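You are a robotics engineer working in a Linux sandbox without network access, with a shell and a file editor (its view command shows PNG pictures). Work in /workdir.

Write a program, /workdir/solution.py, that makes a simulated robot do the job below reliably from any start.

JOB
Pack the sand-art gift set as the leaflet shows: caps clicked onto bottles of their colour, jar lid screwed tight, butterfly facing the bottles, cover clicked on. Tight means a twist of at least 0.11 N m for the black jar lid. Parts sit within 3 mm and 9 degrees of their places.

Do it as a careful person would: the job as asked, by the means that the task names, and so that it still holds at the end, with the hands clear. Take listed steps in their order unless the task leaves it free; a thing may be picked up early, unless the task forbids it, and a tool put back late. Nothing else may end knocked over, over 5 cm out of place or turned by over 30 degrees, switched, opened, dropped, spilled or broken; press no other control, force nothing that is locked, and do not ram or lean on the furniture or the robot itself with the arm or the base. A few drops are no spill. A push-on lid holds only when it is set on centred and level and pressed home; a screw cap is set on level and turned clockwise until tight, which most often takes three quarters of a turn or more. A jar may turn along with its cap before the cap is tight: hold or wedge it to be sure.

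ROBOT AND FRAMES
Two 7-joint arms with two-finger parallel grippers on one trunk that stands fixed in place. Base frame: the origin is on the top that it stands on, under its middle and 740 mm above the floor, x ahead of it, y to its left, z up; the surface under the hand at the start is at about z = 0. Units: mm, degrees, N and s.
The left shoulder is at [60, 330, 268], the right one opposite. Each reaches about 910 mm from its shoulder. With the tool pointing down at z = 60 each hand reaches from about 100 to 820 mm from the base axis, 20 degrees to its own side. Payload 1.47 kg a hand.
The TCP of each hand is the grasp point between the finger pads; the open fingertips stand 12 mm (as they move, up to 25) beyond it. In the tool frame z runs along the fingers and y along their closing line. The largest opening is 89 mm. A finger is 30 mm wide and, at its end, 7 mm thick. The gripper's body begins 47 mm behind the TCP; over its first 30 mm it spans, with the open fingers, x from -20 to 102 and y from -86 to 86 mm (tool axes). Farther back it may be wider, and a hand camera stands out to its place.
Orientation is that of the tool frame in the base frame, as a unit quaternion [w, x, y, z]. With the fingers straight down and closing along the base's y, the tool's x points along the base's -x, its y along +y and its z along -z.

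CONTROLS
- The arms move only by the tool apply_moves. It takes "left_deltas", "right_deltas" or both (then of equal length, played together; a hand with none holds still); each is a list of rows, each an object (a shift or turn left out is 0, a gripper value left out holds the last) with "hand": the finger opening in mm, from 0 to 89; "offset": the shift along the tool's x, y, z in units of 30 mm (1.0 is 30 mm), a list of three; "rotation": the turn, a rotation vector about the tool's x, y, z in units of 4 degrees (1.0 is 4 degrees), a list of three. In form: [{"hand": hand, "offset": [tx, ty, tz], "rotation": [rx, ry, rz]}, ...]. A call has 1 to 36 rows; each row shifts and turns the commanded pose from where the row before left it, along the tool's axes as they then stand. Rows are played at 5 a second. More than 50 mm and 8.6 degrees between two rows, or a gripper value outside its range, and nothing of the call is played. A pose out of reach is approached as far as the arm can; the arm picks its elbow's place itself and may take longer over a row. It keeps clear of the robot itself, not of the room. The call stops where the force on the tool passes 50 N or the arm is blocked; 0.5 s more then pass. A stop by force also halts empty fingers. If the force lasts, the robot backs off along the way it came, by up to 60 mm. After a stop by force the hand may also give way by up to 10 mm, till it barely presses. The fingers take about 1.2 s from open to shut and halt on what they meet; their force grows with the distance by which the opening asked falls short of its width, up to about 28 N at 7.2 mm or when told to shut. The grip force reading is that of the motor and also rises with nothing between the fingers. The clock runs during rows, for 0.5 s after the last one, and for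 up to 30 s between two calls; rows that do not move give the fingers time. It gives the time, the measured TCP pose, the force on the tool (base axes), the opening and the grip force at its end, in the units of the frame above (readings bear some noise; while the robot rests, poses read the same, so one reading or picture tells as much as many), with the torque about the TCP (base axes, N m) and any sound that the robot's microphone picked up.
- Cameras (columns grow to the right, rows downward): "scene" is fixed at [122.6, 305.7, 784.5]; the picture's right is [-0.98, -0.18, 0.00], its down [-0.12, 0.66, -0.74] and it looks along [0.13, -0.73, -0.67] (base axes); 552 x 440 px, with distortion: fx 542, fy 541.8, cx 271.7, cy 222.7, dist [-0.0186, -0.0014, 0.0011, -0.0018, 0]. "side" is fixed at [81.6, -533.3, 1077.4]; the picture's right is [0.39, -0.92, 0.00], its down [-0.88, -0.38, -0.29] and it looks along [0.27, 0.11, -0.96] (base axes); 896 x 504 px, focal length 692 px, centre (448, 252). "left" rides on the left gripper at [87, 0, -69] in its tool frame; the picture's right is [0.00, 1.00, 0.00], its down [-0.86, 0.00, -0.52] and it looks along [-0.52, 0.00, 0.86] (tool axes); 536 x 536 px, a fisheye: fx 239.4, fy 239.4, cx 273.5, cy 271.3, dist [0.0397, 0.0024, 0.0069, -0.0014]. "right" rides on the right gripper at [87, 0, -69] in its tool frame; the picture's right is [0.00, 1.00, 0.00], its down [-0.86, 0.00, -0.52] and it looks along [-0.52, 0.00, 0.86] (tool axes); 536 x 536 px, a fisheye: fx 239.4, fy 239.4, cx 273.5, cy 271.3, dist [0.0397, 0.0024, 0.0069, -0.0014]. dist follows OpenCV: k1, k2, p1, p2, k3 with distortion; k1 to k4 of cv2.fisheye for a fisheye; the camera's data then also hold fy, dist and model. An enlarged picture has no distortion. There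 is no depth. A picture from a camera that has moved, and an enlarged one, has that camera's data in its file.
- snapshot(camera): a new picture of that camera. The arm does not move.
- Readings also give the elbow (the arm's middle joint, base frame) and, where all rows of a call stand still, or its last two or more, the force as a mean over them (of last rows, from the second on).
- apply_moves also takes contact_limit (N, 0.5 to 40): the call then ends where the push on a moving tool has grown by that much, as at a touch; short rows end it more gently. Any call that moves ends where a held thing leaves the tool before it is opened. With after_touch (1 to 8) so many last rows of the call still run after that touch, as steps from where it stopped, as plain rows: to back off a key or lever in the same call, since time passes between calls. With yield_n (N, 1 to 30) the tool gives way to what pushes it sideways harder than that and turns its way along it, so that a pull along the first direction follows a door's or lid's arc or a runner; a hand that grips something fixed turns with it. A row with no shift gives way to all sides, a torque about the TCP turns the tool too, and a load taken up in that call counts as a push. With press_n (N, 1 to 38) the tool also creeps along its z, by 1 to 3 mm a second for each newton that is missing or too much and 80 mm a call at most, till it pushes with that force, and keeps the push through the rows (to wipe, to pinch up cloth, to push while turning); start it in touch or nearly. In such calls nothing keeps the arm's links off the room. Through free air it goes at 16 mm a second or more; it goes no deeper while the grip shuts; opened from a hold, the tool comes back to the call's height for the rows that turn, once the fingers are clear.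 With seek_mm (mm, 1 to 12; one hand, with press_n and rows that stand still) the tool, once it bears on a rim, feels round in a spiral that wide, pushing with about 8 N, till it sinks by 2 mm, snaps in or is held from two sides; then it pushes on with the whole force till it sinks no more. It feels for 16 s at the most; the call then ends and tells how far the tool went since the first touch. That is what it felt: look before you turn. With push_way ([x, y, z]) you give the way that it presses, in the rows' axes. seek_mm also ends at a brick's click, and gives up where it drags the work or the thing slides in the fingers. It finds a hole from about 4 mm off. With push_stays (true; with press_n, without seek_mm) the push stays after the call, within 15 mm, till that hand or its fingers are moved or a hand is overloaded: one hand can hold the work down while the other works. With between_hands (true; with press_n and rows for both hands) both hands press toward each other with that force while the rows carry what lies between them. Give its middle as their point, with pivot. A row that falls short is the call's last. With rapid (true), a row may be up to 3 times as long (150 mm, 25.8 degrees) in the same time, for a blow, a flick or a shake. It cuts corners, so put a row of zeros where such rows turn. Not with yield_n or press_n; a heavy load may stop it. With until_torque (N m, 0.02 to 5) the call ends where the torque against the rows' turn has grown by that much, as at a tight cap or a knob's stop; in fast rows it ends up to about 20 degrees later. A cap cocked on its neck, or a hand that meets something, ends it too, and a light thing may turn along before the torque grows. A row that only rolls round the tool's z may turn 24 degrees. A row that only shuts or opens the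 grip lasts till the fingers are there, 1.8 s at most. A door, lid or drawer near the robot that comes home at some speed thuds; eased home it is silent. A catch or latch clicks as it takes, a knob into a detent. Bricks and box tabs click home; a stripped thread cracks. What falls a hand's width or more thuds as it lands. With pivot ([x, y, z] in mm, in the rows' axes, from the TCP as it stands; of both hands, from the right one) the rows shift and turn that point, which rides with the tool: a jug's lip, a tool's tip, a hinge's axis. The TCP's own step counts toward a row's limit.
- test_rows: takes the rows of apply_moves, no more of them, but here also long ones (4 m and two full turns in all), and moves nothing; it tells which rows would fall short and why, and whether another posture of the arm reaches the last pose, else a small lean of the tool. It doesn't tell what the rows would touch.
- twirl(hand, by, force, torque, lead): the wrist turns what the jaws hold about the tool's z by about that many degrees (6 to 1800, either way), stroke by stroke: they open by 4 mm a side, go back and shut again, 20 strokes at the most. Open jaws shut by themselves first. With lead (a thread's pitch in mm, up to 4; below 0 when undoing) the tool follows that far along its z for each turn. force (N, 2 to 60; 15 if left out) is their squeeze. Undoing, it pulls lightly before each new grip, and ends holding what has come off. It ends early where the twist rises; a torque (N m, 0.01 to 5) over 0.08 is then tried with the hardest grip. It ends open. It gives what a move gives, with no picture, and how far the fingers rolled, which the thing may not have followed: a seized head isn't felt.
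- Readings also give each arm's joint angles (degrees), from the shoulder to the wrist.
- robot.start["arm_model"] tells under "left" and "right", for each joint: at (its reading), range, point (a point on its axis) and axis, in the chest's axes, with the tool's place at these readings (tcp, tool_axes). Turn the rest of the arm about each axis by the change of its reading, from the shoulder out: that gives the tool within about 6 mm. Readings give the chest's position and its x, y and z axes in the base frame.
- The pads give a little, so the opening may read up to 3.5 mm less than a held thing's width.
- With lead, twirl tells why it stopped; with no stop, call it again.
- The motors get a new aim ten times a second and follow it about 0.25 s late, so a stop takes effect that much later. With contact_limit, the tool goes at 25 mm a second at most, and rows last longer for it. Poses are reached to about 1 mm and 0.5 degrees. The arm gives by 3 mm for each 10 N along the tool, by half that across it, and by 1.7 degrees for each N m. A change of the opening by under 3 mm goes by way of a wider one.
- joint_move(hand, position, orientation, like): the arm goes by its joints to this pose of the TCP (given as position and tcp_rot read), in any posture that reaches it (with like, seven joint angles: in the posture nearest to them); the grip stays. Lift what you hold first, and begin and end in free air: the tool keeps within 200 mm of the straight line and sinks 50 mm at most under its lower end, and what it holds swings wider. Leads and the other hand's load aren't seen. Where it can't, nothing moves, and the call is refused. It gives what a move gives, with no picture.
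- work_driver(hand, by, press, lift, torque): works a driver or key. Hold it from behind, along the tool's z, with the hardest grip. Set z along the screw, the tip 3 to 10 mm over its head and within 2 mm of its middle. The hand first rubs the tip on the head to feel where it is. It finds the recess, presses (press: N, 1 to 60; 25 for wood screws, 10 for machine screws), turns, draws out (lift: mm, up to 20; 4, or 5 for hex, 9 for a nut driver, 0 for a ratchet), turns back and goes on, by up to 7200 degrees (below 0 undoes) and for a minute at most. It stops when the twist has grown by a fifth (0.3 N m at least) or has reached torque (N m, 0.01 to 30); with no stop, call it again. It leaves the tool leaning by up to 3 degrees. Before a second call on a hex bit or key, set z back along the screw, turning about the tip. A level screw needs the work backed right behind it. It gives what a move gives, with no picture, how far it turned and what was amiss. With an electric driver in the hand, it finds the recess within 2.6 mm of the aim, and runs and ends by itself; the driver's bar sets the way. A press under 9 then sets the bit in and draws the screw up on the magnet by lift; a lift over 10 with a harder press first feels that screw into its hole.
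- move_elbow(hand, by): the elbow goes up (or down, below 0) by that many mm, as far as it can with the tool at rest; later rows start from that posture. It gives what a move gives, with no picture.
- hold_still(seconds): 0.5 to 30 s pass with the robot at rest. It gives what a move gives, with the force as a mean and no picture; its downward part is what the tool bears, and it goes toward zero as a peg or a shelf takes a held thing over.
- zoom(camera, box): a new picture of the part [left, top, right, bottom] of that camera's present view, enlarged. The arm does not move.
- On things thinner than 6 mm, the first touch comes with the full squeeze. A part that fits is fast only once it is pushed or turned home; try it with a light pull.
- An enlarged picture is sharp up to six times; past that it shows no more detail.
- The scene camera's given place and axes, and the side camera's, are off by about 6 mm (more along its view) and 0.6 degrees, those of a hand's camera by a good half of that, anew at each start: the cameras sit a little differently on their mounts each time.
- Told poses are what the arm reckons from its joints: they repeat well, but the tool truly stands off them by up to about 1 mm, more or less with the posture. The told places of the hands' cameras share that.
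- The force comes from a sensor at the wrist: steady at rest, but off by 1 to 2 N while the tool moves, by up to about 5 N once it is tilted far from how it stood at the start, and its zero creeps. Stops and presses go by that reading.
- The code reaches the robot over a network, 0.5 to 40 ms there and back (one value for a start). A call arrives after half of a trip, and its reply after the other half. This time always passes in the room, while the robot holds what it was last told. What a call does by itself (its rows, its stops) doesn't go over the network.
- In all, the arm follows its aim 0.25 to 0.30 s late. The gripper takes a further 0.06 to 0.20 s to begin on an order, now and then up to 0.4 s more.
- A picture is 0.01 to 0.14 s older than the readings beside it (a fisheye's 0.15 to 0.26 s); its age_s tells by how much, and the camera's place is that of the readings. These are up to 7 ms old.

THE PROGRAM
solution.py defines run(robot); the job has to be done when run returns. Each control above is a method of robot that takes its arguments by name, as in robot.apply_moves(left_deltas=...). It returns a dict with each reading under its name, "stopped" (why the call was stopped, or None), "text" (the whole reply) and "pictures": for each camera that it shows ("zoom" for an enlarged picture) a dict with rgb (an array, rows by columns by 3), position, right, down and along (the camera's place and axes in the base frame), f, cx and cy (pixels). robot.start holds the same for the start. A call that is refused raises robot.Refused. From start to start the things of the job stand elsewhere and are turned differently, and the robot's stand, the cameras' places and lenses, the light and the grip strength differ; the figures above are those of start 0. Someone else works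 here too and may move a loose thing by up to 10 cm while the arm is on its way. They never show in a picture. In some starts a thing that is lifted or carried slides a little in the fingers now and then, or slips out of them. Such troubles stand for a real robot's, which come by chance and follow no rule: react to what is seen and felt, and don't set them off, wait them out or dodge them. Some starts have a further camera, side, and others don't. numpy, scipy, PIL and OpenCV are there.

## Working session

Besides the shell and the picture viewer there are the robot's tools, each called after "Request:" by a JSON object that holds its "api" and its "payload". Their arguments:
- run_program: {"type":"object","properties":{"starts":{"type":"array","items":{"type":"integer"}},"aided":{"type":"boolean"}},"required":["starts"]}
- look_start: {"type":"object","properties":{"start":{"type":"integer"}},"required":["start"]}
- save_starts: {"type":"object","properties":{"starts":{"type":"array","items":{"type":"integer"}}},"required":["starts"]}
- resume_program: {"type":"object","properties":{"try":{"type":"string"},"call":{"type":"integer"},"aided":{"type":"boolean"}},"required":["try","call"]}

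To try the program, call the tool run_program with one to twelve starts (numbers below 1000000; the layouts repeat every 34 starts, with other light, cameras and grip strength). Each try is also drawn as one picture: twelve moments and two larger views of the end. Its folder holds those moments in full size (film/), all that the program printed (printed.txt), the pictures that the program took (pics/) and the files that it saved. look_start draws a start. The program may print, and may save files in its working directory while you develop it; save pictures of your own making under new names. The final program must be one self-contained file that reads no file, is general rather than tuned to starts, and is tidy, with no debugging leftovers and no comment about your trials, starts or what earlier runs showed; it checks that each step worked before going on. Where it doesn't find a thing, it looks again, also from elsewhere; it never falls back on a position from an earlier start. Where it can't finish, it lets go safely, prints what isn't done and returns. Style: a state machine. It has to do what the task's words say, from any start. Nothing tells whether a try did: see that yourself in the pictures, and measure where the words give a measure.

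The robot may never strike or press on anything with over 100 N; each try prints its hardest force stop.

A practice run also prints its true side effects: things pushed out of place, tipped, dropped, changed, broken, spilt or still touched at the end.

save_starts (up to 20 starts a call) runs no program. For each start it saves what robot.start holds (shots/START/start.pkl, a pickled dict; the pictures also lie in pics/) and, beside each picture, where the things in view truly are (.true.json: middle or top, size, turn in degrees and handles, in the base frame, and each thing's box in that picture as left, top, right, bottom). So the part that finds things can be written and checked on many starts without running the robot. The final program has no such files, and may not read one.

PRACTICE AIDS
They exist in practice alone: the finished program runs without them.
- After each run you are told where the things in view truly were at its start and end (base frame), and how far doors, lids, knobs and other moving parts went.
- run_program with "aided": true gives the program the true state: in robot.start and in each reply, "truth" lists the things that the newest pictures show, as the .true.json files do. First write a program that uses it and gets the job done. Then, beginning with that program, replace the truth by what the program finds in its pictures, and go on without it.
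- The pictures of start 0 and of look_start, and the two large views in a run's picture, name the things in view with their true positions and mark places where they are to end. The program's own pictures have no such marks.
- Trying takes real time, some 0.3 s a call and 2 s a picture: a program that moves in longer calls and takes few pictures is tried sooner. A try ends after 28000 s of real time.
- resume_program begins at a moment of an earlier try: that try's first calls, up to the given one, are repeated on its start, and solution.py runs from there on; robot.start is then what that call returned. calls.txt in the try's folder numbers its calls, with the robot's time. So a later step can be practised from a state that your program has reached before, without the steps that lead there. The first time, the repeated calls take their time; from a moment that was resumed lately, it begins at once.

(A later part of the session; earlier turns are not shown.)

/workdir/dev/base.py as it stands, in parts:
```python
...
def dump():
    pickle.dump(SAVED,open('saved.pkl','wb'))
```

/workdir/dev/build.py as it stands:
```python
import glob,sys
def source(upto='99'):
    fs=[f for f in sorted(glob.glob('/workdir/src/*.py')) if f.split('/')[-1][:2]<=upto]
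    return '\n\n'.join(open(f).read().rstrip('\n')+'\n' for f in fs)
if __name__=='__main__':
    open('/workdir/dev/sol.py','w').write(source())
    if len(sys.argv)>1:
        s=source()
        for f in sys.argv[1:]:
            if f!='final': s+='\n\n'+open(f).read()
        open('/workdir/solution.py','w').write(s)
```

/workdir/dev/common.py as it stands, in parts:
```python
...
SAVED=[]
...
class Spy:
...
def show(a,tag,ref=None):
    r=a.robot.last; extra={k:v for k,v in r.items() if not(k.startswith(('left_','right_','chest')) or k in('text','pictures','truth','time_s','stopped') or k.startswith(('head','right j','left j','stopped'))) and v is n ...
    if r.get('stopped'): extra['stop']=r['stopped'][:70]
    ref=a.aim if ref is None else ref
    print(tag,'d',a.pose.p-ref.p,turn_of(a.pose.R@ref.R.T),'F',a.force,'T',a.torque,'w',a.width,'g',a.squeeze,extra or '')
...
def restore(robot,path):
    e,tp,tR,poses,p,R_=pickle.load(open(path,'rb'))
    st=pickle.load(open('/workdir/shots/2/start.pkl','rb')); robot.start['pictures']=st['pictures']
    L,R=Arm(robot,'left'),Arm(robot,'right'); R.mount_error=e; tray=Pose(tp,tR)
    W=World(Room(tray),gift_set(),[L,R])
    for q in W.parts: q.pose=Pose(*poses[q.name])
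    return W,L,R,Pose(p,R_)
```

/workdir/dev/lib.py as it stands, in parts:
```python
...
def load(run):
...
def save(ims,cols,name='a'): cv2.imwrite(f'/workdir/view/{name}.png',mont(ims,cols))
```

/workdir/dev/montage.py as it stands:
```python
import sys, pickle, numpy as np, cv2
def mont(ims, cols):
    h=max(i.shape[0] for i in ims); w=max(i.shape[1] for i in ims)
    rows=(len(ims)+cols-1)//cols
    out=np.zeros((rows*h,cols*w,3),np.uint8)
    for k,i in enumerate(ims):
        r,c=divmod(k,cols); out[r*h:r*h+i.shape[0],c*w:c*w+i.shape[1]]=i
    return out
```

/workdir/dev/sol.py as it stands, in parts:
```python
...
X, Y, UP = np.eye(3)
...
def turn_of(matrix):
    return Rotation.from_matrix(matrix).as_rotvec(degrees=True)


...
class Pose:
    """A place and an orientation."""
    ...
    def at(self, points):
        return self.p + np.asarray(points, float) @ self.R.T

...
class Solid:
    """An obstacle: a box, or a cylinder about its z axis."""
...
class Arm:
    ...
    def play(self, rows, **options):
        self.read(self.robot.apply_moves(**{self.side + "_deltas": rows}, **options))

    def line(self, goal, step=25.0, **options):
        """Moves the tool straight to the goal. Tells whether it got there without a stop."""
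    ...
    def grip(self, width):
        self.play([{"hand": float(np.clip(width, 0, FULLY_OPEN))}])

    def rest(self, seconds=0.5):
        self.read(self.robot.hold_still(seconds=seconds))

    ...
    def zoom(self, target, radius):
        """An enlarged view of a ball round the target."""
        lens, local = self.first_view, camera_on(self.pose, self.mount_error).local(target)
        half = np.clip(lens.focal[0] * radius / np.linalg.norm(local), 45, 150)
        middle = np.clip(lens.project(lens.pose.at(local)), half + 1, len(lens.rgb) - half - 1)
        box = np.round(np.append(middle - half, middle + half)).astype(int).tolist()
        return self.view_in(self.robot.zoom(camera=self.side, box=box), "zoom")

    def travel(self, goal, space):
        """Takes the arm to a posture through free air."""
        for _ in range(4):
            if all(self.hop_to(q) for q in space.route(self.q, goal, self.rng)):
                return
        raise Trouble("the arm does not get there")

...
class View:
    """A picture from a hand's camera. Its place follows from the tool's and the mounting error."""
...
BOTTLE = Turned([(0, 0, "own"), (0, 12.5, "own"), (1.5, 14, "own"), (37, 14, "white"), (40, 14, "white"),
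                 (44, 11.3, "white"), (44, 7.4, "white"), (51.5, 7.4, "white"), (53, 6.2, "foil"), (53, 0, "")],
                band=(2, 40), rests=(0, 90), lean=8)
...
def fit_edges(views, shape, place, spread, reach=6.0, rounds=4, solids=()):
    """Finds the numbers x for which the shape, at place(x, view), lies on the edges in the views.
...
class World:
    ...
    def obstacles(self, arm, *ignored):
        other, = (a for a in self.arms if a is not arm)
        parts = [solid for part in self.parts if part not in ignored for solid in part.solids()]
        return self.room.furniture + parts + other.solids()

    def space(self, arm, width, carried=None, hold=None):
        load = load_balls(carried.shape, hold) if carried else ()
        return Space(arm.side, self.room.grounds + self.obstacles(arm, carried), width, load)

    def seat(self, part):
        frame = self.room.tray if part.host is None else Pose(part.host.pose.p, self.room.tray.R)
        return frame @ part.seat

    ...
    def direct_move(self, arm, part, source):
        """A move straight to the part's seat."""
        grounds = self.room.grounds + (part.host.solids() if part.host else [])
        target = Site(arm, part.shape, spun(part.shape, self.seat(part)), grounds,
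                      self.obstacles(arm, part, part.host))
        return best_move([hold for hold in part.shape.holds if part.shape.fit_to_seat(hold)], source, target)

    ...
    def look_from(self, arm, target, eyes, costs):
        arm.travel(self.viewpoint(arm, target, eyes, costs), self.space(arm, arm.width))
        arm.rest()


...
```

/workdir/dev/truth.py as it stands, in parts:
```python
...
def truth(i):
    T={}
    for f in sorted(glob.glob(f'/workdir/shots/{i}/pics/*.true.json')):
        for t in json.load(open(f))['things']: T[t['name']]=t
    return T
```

```bash
cd /workdir && cat > dev/e8.py <<'E'
def run(robot):
    robot=Spy(robot); W,L,R,tool=restore(robot,'/workdir/runs/014_start2/state.pkl'); ref=R.pose
    def st(tag,pic=True):
        s=f"{tag} d {R.pose.p-ref.p} yaw {turn_of(R.pose.R@ref.R.T)[2]:.0f} F {R.force} T {R.torque} w {R.width} {'STOP' if R.stopped else ''} {robot.last.get('sound') or robot.last.get('sounds') or ''}"
        if pic:
            R.zoom(R.pose.p,40); s+=str([(robot.truth[n]['yaw'],robot.truth[n]['tilt'],robot.truth[n]['foot_top_z']) for n in('jar','lid')])
        print(s)
    R.play([{'rotation':[0,0,5]}]*12,press_n=8,until_torque=.2); st('turn')
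    R.grip(49); R.play([{'offset':[0,0,-.08]}]+[{'rotation':[0,0,-6]}]*15); R.grip(0); st('regrip',False)
    R.play([{'rotation':[0,0,5]}]*9,press_n=8,until_torque=.2); st('turn')
    for k in range(12):
        R.play([{'rotation':[0,0,1.25]}]*3,press_n=20); st('turn20')
        if k in(0,11): print(sorted(robot.last))
    print(R.text)
E
python3 dev/build.py dev/common.py dev/e8.py
```

```text
(no output)
```

Request:
{"api": "resume_program", "payload": {"try": "014_start2", "call": 163, "aided": true}}

```text
start 2: the program ran to its end; ended at 214 s after 31 calls; force stops 0; side effects: gift jar lid is still touched; picture: runs/016_start2/film.png
truly, at the start (base frame, mm): red sand bottle middle [533.0, -540.0, 27.0], turned 55.0 degrees; yellow sand bottle middle [540.0, -632.0, 27.0], turned -104.0 degrees; green sand bottle middle [162.0, -518.0, 27.0], turned -130.0 degrees; blue sand bottle middle [310.0, -477.0, 39.0], turned -160.0 degrees; pink sand bottle middle [190.0, -587.0, 27.0], turned -46.0 degrees; glitter jar middle [475.0, -476.0, 33.0], turned 113.0 degrees; orange funnel middle [221.0, -410.0, 34.0], turned 15.0 degrees; stick tube middle [300.0, -209.0, 46.0], turned -156.0 degrees; teal brush middle [271.0, -325.0, 47.0], turned -90.0 degrees; butterfly card pack middle [271.0, -55.0, 51.0], turned -90.0 degrees; red nozzle cap middle [477.0, -623.0, 25.0], turned 78.0 degrees; yellow nozzle cap middle [278.0, -425.0, 25.0], turned 112.0 degrees; green nozzle cap middle [295.0, -373.0, 25.0], turned 4.0 degrees; blue nozzle cap middle [402.0, -498.0, 25.0], turned -166.0 degrees; pink nozzle cap middle [225.0, -298.0, 25.0], turned -87.0 degrees; black jar lid middle [422.0, -575.0, 18.0], turned 56.0 degrees
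truly, at the end (base frame, mm): red sand bottle middle [438.0, -236.0, 44.0], turned -170.0 degrees; yellow sand bottle middle [540.0, -632.0, 27.0], turned -104.0 degrees; green sand bottle middle [162.0, -518.0, 27.0], turned -130.0 degrees; blue sand bottle middle [310.0, -477.0, 39.0], turned -160.0 degrees; pink sand bottle middle [190.0, -587.0, 27.0], turned -46.0 degrees; glitter jar middle [378.0, -241.0, 39.0], turned 78.0 degrees; orange funnel middle [378.0, -301.0, 42.0], turned 30.0 degrees; stick tube middle [376.0, -335.0, 58.0], turned 116.0 degrees; teal brush middle [376.0, -391.0, 53.0], turned -120.0 degrees; butterfly card pack middle [271.0, -55.0, 51.0], turned -90.0 degrees; red nozzle cap middle [477.0, -623.0, 25.0], turned 78.0 degrees; yellow nozzle cap middle [278.0, -425.0, 25.0], turned 112.0 degrees; green nozzle cap middle [295.0, -373.0, 25.0], turned 4.0 degrees; blue nozzle cap middle [402.0, -498.0, 25.0], turned -166.0 degrees; pink nozzle cap middle [225.0, -298.0, 25.0], turned -87.0 degrees; black jar lid middle [379.0, -241.0, 58.0], turned -114.0 degrees
1.5 -0.1 -9.3] yaw -120 F [-7.8 -3.  19.8] T [-0.05  0.15  0.04] w 39.1  [(117.0, 0, [18.0, 60.0]), (6.0, 0, [52.0, 65.0])]
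turn20 d [ 1.2 -0.3 -9.4] yaw -135 F [-7.8 -3.  19.7] T [-0.13  0.2   0.04] w 39.1  [(117.0, 0, [18.0, 60.0]), (-9.0, 0, [52.0, 64.0])]
turn20 d [ 1.1 -0.1 -9.6] yaw -150 F [-8.  -2.4 20.1] T [-0.03  0.13  0.04] w 39.1  [(117.0, 0, [18.0, 60.0]), (-25.0, 1, [52.0, 64.0])]
turn20 d [ 0.6 -0.1 -9.9] yaw -165 F [-6.7 -2.  17.3] T [-0.02  0.12  0.04] w 39.1  [(117.0, 0, [18.0, 60.0]), (-39.0, 1, [52.0, 64.0])]
turn20 d [  0.6   0.2 -10.1] yaw 180 F [-8.4 -3.  21.1] T [-0.04  0.13  0.07] w 39.1  [(116.0, 1, [18.0, 60.0]), (-55.0, 1, [52.0, 64.0])]
turn20 d [  0.6   0.3 -10.1] yaw 165 F [-9.1 -2.2 19.5] T [-0.04  0.11  0.12] w 39.1  [(115.0, 1, [17.0, 61.0]), (-69.0, 1, [52.0, 64.0])]
turn20 d [  0.6   0.6 -10.2] yaw 150 F [-8.9 -1.6 19.3] T [-0.03  0.14  0.07] w 39.1  [(105.0, 1, [17.0, 61.0]), (-84.0, 1, [52.0, 64.0])]
turn20 d [  0.5   0.7 -10.2] yaw 135 F [-9.2 -0.4 19.6] T [-0.01  0.14  0.14] w 39.1  [(94.0, 1, [17.0, 61.0]), (-99.0, 1, [52.0, 64.0])]
turn20 d [  0.6   1.1 -10.3] yaw 120 F [-9.2  1.3 21.5] T [-0.07  0.17  0.17] w 39.1  [(78.0, 1, [17.0, 61.0]), (-114.0, 1, [52.0, 64.0])]
['chest axes', 'chest position', 'head pan, tilt', 'left_contact_force', 'left_elbow', 'left_grip_force', 'left_gripper_width', 'left_joint angles', 'left_position', 'left_tcp_rot', 'left_torque', 'pictures', "right joints allow a turn about the tool's z of", 'right_contact_force', 'right_elbow', 'right_grip_force', 'right_gripper_width', 'right_joint angles', 'right_position', 'right_tcp_rot', 'right_torque', 'stopped', 'text', 'time_s', 'truth']
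time_s: 214.4
left_position: [362.5, 630.9, 335.2]
left_tcp_rot: [-0.001, -0.707, 0.708, -0.001]
left_contact_force: [0.1, 0.3, 0.0]
left_torque: [-0.06, 0.0, 0.01]
left_gripper_width: 88.7
left_grip_force: 0.1
left_joint angles: [-41.6, -10.1, -2.9, 110.1, -0.5, 80.0, -134.5]
left_elbow: [58.0, 332.0, 565.9]
right_position: [377.8, -240.9, 71.0]
right_tcp_rot: [0.0, 0.129, 0.992, 0.0]
right_contact_force: [-9.2, 1.3, 21.5]
right_torque: [-0.07, 0.17, 0.17]
right_gripper_width: 39.1
right_grip_force: 28.5
right_joint angles: [-56.4, -31.2, 76.9, 153.6, 46.1, 44.5, 176.6]
right_elbow: [23.9, -184.0, 524.9]
right joints allow a turn about the tool's z of: [10.0, -360.0]
chest position: [-0.1, 0.0, 268.0]
chest axes: [[1.0, 0.0, 0.0003], [0.0, 1.0, -0.0002], [-0.0003, 0.0002, 1.0]]
head pan, tilt: [-24.8, 56.1]
```

```bash
cd /workdir && head -16 runs/016_start2/printed.txt | cut -c1-200
```

```text
turn d [ 1.3  0.4 -2.1] yaw 120 F [-4.3 -0.6 12.7] T [-0.03  0.11  0.04] w 39.7  [(121.0, 0, [18.0, 60.0]), (-110.0, 0, [54.0, 66.0])]
regrip d [ 0.5 -0.1 -3.6] yaw 120 F [-0.3  0.2  0.3] T [-0.05 -0.01  0.01] w 39.7  
turn d [ 0.9  0.5 -4.8] yaw -60 F [-2.6 -0.7  7.6] T [-0.03  0.1   0.03] w 39.7  [(118.0, 0, [18.0, 60.0]), (70.0, 0, [53.0, 65.0])]
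turn20 d [ 1.6  0.4 -6.6] yaw -75 F [-6.5 -0.8 17.6] T [-0.06  0.08  0.03] w 39.7  [(117.0, 1, [18.0, 60.0]), (53.0, 1, [52.0, 65.0])]
['chest axes', 'chest position', 'head pan, tilt', 'left_contact_force', 'left_elbow', 'left_grip_force', 'left_gripper_width', 'left_joint angles', 'left_position', 'left_tcp_rot', 'left_torque', 'pi
turn20 d [ 1.4  0.  -8.2] yaw -90 F [-6.6 -0.9 18.2] T [-0.05  0.13  0.04] w 39.7  [(117.0, 0, [18.0, 60.0]), (37.0, 0, [52.0, 65.0])]
turn20 d [ 1.6 -0.1 -9.2] yaw -105 F [-5.7 -3.5 18.2] T [-0.13  0.09  0.04] w 39.1  [(117.0, 0, [18.0, 60.0]), (21.0, 0, [52.0, 65.0])]
turn20 d [ 1.5 -0.1 -9.3] yaw -120 F [-7.8 -3.  19.8] T [-0.05  0.15  0.04] w 39.1  [(117.0, 0, [18.0, 60.0]), (6.0, 0, [52.0, 65.0])]
turn20 d [ 1.2 -0.3 -9.4] yaw -135 F [-7.8 -3.  19.7] T [-0.13  0.2   0.04] w 39.1  [(117.0, 0, [18.0, 60.0]), (-9.0, 0, [52.0, 64.0])]
turn20 d [ 1.1 -0.1 -9.6] yaw -150 F [-8.  -2.4 20.1] T [-0.03  0.13  0.04] w 39.1  [(117.0, 0, [18.0, 60.0]), (-25.0, 1, [52.0, 64.0])]
turn20 d [ 0.6 -0.1 -9.9] yaw -165 F [-6.7 -2.  17.3] T [-0.02  0.12  0.04] w 39.1  [(117.0, 0, [18.0, 60.0]), (-39.0, 1, [52.0, 64.0])]
turn20 d [  0.6   0.2 -10.1] yaw 180 F [-8.4 -3.  21.1] T [-0.04  0.13  0.07] w 39.1  [(116.0, 1, [18.0, 60.0]), (-55.0, 1, [52.0, 64.0])]
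turn20 d [  0.6   0.3 -10.1] yaw 165 F [-9.1 -2.2 19.5] T [-0.04  0.11  0.12] w 39.1  [(115.0, 1, [17.0, 61.0]), (-69.0, 1, [52.0, 64.0])]
turn20 d [  0.6   0.6 -10.2] yaw 150 F [-8.9 -1.6 19.3] T [-0.03  0.14  0.07] w 39.1  [(105.0, 1, [17.0, 61.0]), (-84.0, 1, [52.0, 64.0])]
turn20 d [  0.5   0.7 -10.2] yaw 135 F [-9.2 -0.4 19.6] T [-0.01  0.14  0.14] w 39.1  [(94.0, 1, [17.0, 61.0]), (-99.0, 1, [52.0, 64.0])]
turn20 d [  0.6   1.1 -10.3] yaw 120 F [-9.2  1.3 21.5] T [-0.07  0.17  0.17] w 39.1  [(78.0, 1, [17.0, 61.0]), (-114.0, 1, [52.0, 64.0])]
```

View /workdir/runs/016_start2/film.png

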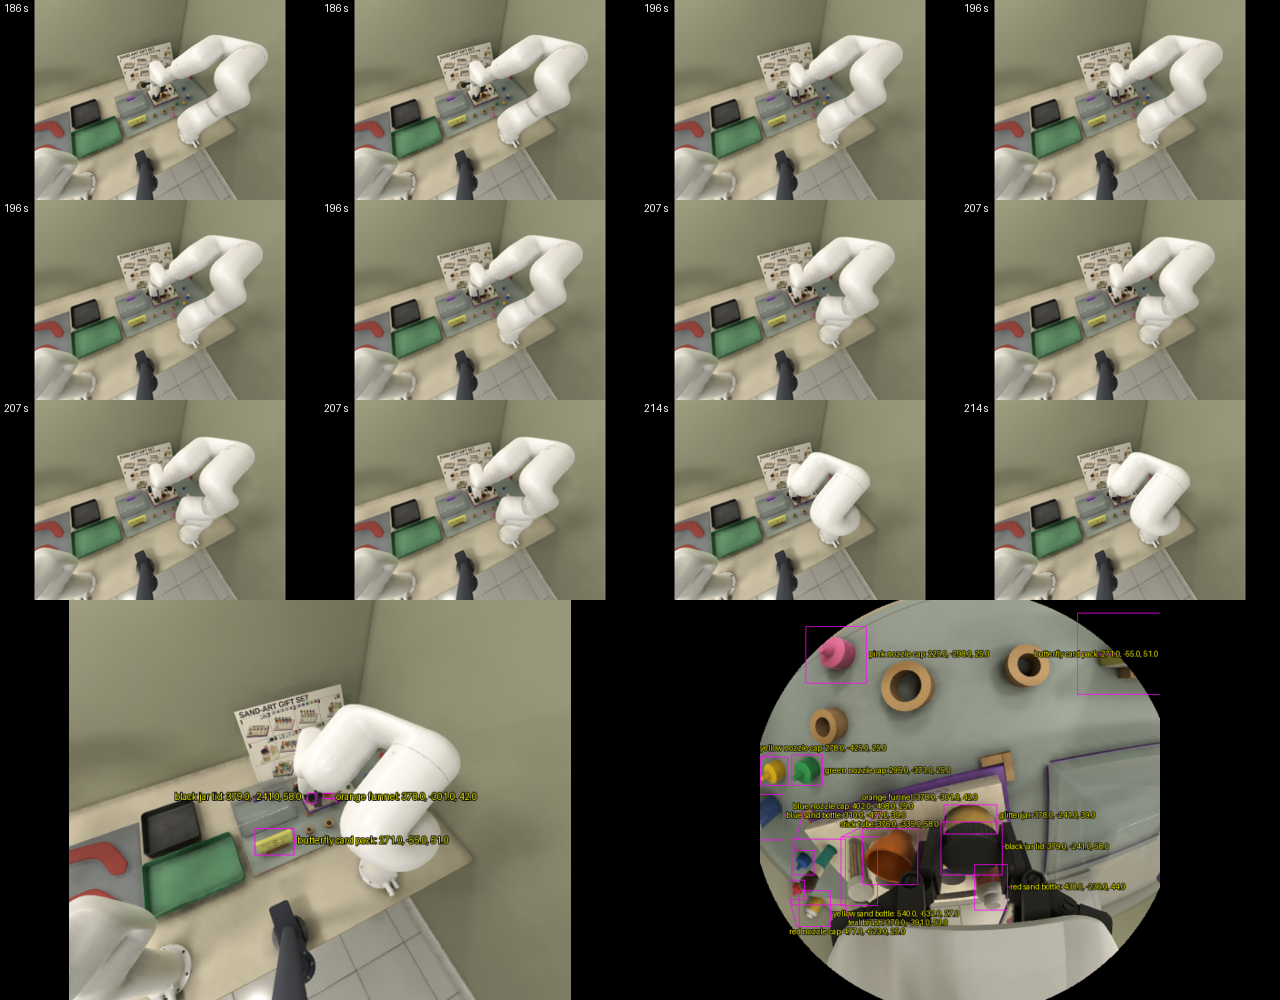

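```bash
cd /workdir/dev && python3 build.py && cat > m13.py <<'E'
from lib import *
D=load('012_start4')
print([(i,s['tag'],s['v'].rgb.shape[:2]) for i,s in enumerate(D['shots'])])
save([s['v'].rgb[:,:,::-1].astype(np.uint8) for s in D['shots'] if s['tag']=='survey' and s['v'].bend is not None][:6],3)
E
python3 m13.py
```

```text
[(0, 'survey', (536, 536)), (1, 'survey', (536, 536)), (2, 'survey', (536, 536)), (3, 'survey', (536, 536)), (4, 'survey', (536, 536)), (5, 'survey', (536, 536)), (6, 'survey', (536, 536)), (7, 'survey', (536, 536)), (8, 'survey', (536, 536)), (9, 'survey', (536, 536)), (10, 'survey', (536, 536)), (11, 'survey', (536, 536)), (12, 'tray', (536, 536)), (13, 'tray', (536, 536)), (14, 'tray', (536, 536)), (15, 'yellow sand bottle', (536, 536)), (16, 'yellow sand bottle', (536, 536)), (17, 'green sand bottle', (536, 536)), (18, 'green sand bottle', (536, 536)), (19, 'red nozzle cap', (536, 536)), (20, 'red nozzle cap', (536, 536)), (21, 'stick tube', (536, 536)), (22, 'stick tube', (536, 536)), (23, 'orange funnel', (536, 536)), (24, 'orange funnel', (536, 536)), (25, 'glitter jar', (536, 536)), (26, 'glitter jar', (536, 536)), (27, 'black jar lid', (536, 536)), (28, 'black jar lid', (536, 536)), (29, 'teal brush', (536, 536)), (30, 'teal brush', (536, 536)), (31, 'pink nozzle cap', (536, 536)), (32, 'pink nozzle cap', (536, 536))]
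```

View /workdir/view/a.png

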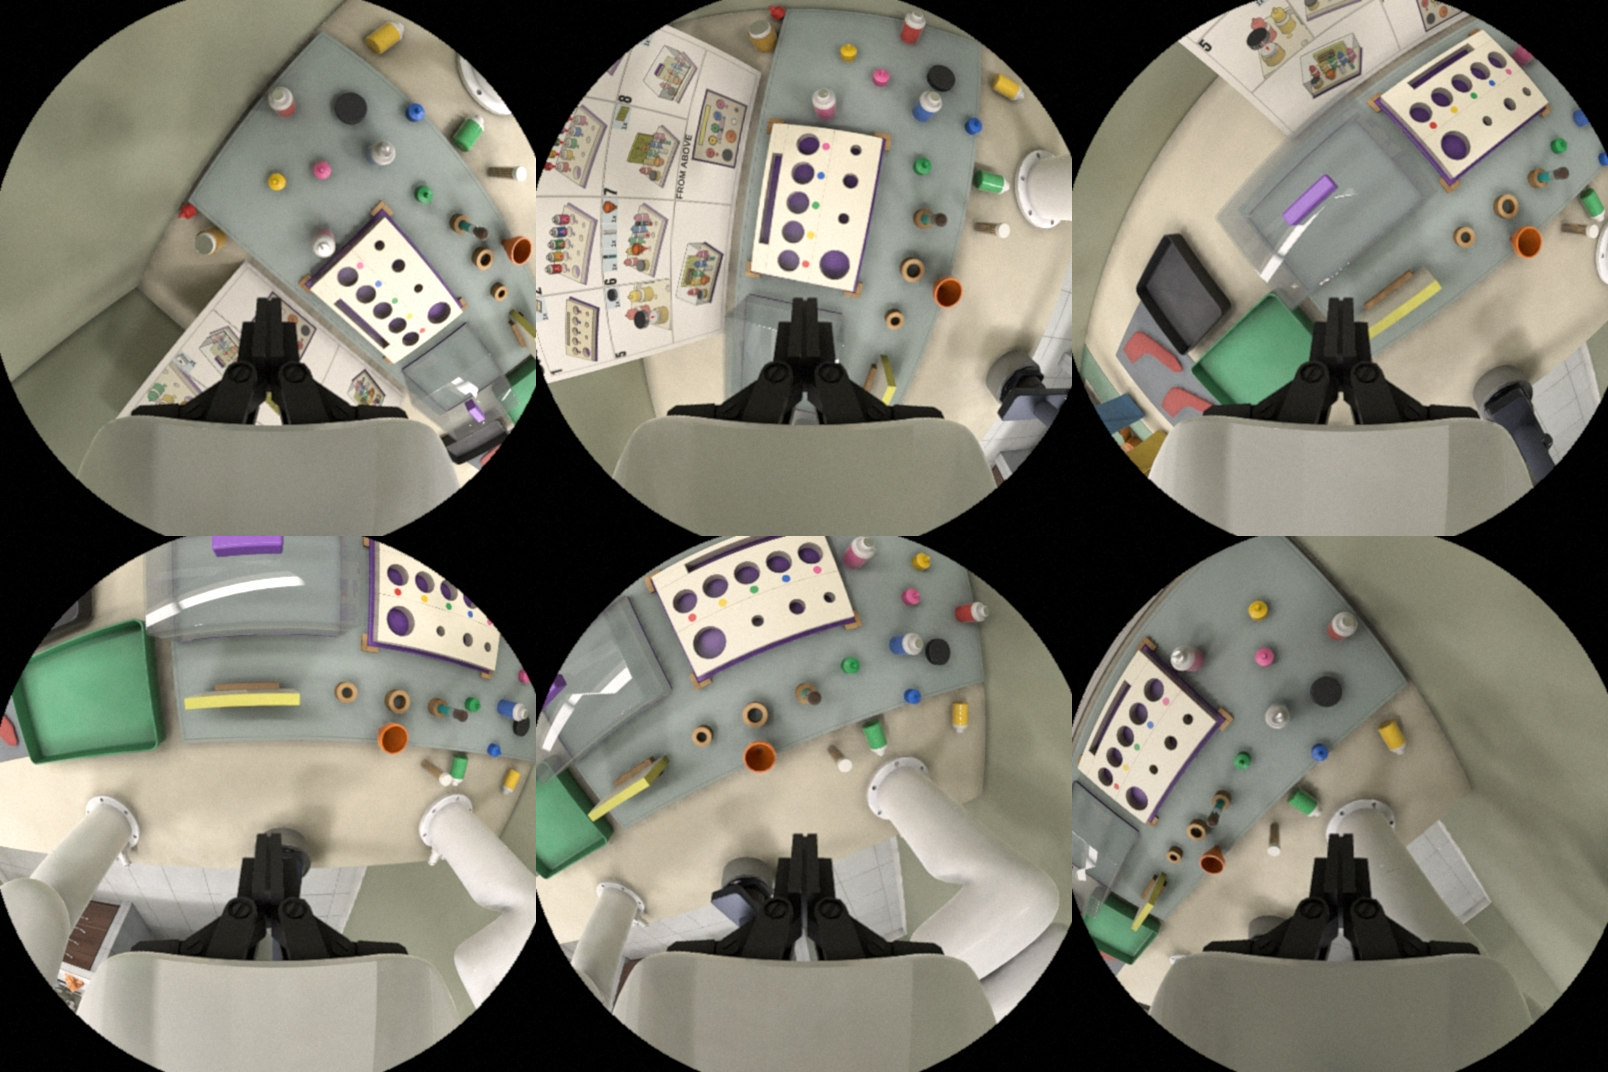

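```bash
cd /workdir && cat > dev/e9.py <<'E'
def run(robot):
    robot=Spy(robot); W,L,R,tool=restore(robot,'/workdir/runs/014_start2/state.pkl'); tray=W.room.tray
    W.room.furniture+=[Solid(tray,(-151,198,0),(-139,317,89)),Solid(tray,(-69,143,0),(80,352,92)),Solid(tray,(-3,217,0),(14,278,112))]
    P={p.name:p for p in W.parts}
    try:
        R.aim=R.pose; R.grip(50); R.line(R.aim+80*UP); P['lid'].pose=W.seat(P['lid']); P['tube'].pose=Pose((379,-360,34))
        part=P['red cap']; sh=part.shape
        m=W.direct_move(R,part,W.source(R,part)); print('hold',m.hold.pose.p,m.hold.pose.axis,m.hold.width)
        R.grip(m.hold.width+10); R.travel(m.take.posture,W.space(R,R.width)); R.rest(); robot.tag='pre'
        v=R.zoom(part.pose.at(sh.middle),sh.height/2+20)
        x,share=fit_edges([v],sh,lambda x,v:part.pose+x,[5,5,.2],solids=W.obstacles(R,part)); print('  fit',x,round(share,2))
        tool=m.take.tool+x*[1,1,0]
        R.line(tool+20*UP); R.line(tool,contact_limit=8); R.grip(0); show(R,'  grip'); R.line(tool+m.take.lift*UP)
        R.travel(m.put.posture,W.space(R,R.width,part,m.hold.pose)); R.rest(); robot.tag='hand'; R.zoom(R.pose.p,30)
        v=R.zoom(part.host.pose.at((0,0,40)),35); x,share=fit_edges([v],BOTTLE,lambda x,v:part.host.pose+x,[2,2,.2]); print('  host',x,round(share,2))
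        tool=m.put.tool+x*[1,1,0]
        R.line(tool+14*UP); R.line(tool+-4*UP,step=2,contact_limit=5); show(R,'  in',tool); robot.tag='touch'; R.zoom(R.pose.p,30); print(robot.truth['red cap'])
        for f in(6,10,14,18,24):
            R.play([{}]*5,press_n=f,push_way=(R.pose.R.T@-UP).tolist()); show(R,f'  press {f}',tool)
        R.zoom(R.pose.p,30); print(robot.truth['red cap'],robot.truth['red bottle'])
        R.aim=R.pose; R.grip(32); R.line(tool+80*UP); R.rest(); R.zoom(part.host.pose.at((0,0,45)),35); print(robot.truth['red cap'])
        R.grip(0)
        for tag,tg,rad,eyes in(('card',(-145,257,50),80,[(-30,257,230),(-260,257,190),(-145,150,230),(-140,257,260)]),('cover',(5,247,60),140,[(5,247,300),(-130,150,250),(-130,330,250),(0,80,250)]),('tray',(0,0,30),130,[(-150,0,190),(0,-170,190)])):
            for e in eyes:
                robot.tag=tag
                try: W.look_from(R,tray.at(tg),[tray.at(e)],[0]); R.zoom(tray.at(tg),rad); R.zoom(tray.at(np.array(tg)+((-70,-100,-30) if tag!='card' else (0,-35,-25))),45)
                except Trouble as t: print(tag,e,t)
    finally:
        pickle.dump(dict(shots=SAVED,e=R.mount_error,tray=(tray.p,tray.R)),open('saved.pkl','wb'))
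E
python3 dev/build.py dev/common.py dev/e9.py
```

```text
(no output)
```

Request:
{"api": "resume_program", "payload": {"try": "014_start2", "call": 163, "aided": true}}

```text
start 2: the program ran to its end; ended at 275 s after 71 calls; force stops 0; side effects: none; picture: runs/017_start2/film.png
truly, at the start (base frame, mm): red sand bottle middle [533.0, -540.0, 27.0], turned 55.0 degrees; yellow sand bottle middle [540.0, -632.0, 27.0], turned -104.0 degrees; green sand bottle middle [162.0, -518.0, 27.0], turned -130.0 degrees; blue sand bottle middle [310.0, -477.0, 39.0], turned -160.0 degrees; pink sand bottle middle [190.0, -587.0, 27.0], turned -46.0 degrees; glitter jar middle [475.0, -476.0, 33.0], turned 113.0 degrees; orange funnel middle [221.0, -410.0, 34.0], turned 15.0 degrees; stick tube middle [300.0, -209.0, 46.0], turned -156.0 degrees; teal brush middle [271.0, -325.0, 47.0], turned -90.0 degrees; butterfly card pack middle [271.0, -55.0, 51.0], turned -90.0 degrees; red nozzle cap middle [477.0, -623.0, 25.0], turned 78.0 degrees; yellow nozzle cap middle [278.0, -425.0, 25.0], turned 112.0 degrees; green nozzle cap middle [295.0, -373.0, 25.0], turned 4.0 degrees; blue nozzle cap middle [402.0, -498.0, 25.0], turned -166.0 degrees; pink nozzle cap middle [225.0, -298.0, 25.0], turned -87.0 degrees; black jar lid middle [422.0, -575.0, 18.0], turned 56.0 degrees
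truly, at the end (base frame, mm): red sand bottle middle [437.0, -236.0, 45.0], turned -170.0 degrees; yellow sand bottle middle [540.0, -632.0, 27.0], turned -104.0 degrees; green sand bottle middle [162.0, -518.0, 27.0], turned -130.0 degrees; blue sand bottle middle [310.0, -477.0, 39.0], turned -160.0 degrees; pink sand bottle middle [190.0, -587.0, 27.0], turned -46.0 degrees; glitter jar middle [378.0, -242.0, 39.0], turned 143.0 degrees; orange funnel middle [378.0, -302.0, 42.0], turned 30.0 degrees; stick tube middle [376.0, -336.0, 59.0], turned 116.0 degrees; teal brush middle [376.0, -391.0, 53.0], turned -120.0 degrees; butterfly card pack middle [271.0, -55.0, 51.0], turned -90.0 degrees; red nozzle cap middle [437.0, -236.0, 75.0], turned -43.0 degrees; yellow nozzle cap middle [278.0, -425.0, 25.0], turned 112.0 degrees; green nozzle cap middle [295.0, -373.0, 25.0], turned 4.0 degrees; blue nozzle cap middle [402.0, -498.0, 25.0], turned -166.0 degrees; pink nozzle cap middle [225.0, -298.0, 25.0], turned -87.0 degrees; black jar lid middle [378.0, -242.0, 62.0], turned 131.0 degrees
hold [ 4.1   0.   30.24] [-0.34  0.   -0.94] 22.0
  fit [ 0.52 -0.64  0.05] 1.0
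  grip d [0.48 0.06 0.19] [-0.04  0.    0.  ] F [-0.3  0.1  0.5] T [-0.05 -0.05  0.02] w 21.5 g 28.4 
  host [0.72 0.54 0.07] 0.85
  in d [ 0.36 -0.17  0.39] [-0.11 -0.07  0.1 ] F [0.  0.  0.1] T [-0.04  0.06  0.03] w 21.5 g 27.6 {'heard': 'snap', 'stop': 'stopped in row 9 (right hand): the force on the tool changed by as muc'}
{'name': 'red nozzle cap', 'centre': [438.0, -237.0, 75.0], 'size': [22.0, 22.0, 25.0], 'yaw': -42.0, 'tilt': 0, 'foot_top_z': [62.0, 87.0]}
  press 6 d [ 0.76 -0.17  0.19] [-0.08  0.04  0.11] F [-2.6 -0.3  5.3] T [-0.02  0.17  0.04] w 21.5 g 28.2 
  press 10 d [0.96 0.03 0.09] [-0.05  0.17  0.08] F [-4.  -0.6  9.6] T [-0.02  0.25  0.03] w 21.5 g 27.8 
  press 14 d [ 1.46  0.13 -0.01] [-0.05  0.17  0.08] F [-5.5 -0.8 14.3] T [-0.04  0.32  0.04] w 21.5 g 28.3 
  press 18 d [ 1.86 -0.07  0.09] [0.05 0.   0.2 ] F [-5.7 -0.2 18.1] T [-0.02  0.3   0.06] w 21.5 g 28.0 
  press 24 d [ 2.96 -0.17 -3.11] [-0.01 -0.21  0.19] F [-5.4 -1.1 21.4] T [-0.06  0.32  0.06] w 21.5 g 28.1 
{'name': 'red nozzle cap', 'centre': [440.0, -236.0, 75.0], 'size': [22.0, 22.0, 25.0], 'yaw': -43.0, 'tilt': 2, 'foot_top_z': [61.0, 88.0]} {'name': 'red sand bottle', 'centre': [438.0, -236.0, 44.0], 'size': [28.0, 28.0, 53.0], 'yaw': -170.0, 'tilt': 2, 'foot_top_z': [17.0, 72.0]}
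{'name': 'red nozzle cap', 'centre': [437.0, -236.0, 75.0], 'size': [22.0, 22.0, 25.0], 'yaw': -43.0, 'tilt': 0, 'foot_top_z': [62.0, 87.0]}
```

```bash
cd /workdir/dev && cat >> lib.py <<'E'
def load2(run):
    D=pickle.load(open(f'/workdir/runs/{run}/saved.pkl','rb')); D['pose']=Pose(*D['tray'])
    for s in D['shots']:
        s['v']=View(s['pic'],s['p'],s['width'],D['e']); s['T']={t['name']:t for t in (s['truth'] or [])}
    return D
def bgr(v): return v.rgb[:,:,::-1].astype(np.uint8).copy()
E
cat > m14.py <<'E'
from lib import *
D=load2('017_start2')
print([(i,s['tag']) for i,s in enumerate(D['shots'])])
save([bgr(s['v']) for s in D['shots'] if s['tag']=='card'][:8],4)
save([bgr(s['v']) for s in D['shots'] if s['tag'] in('cover','tray')][:12],4,'b')
E
python3 m14.py
```

```text
[(0, 'pre'), (1, 'hand'), (2, 'hand'), (3, 'touch'), (4, 'touch'), (5, 'touch'), (6, 'card'), (7, 'card'), (8, 'card'), (9, 'card'), (10, 'card'), (11, 'card'), (12, 'card'), (13, 'card'), (14, 'cover'), (15, 'cover'), (16, 'cover'), (17, 'cover'), (18, 'cover'), (19, 'cover'), (20, 'cover'), (21, 'cover'), (22, 'tray'), (23, 'tray'), (24, 'tray'), (25, 'tray')]
```

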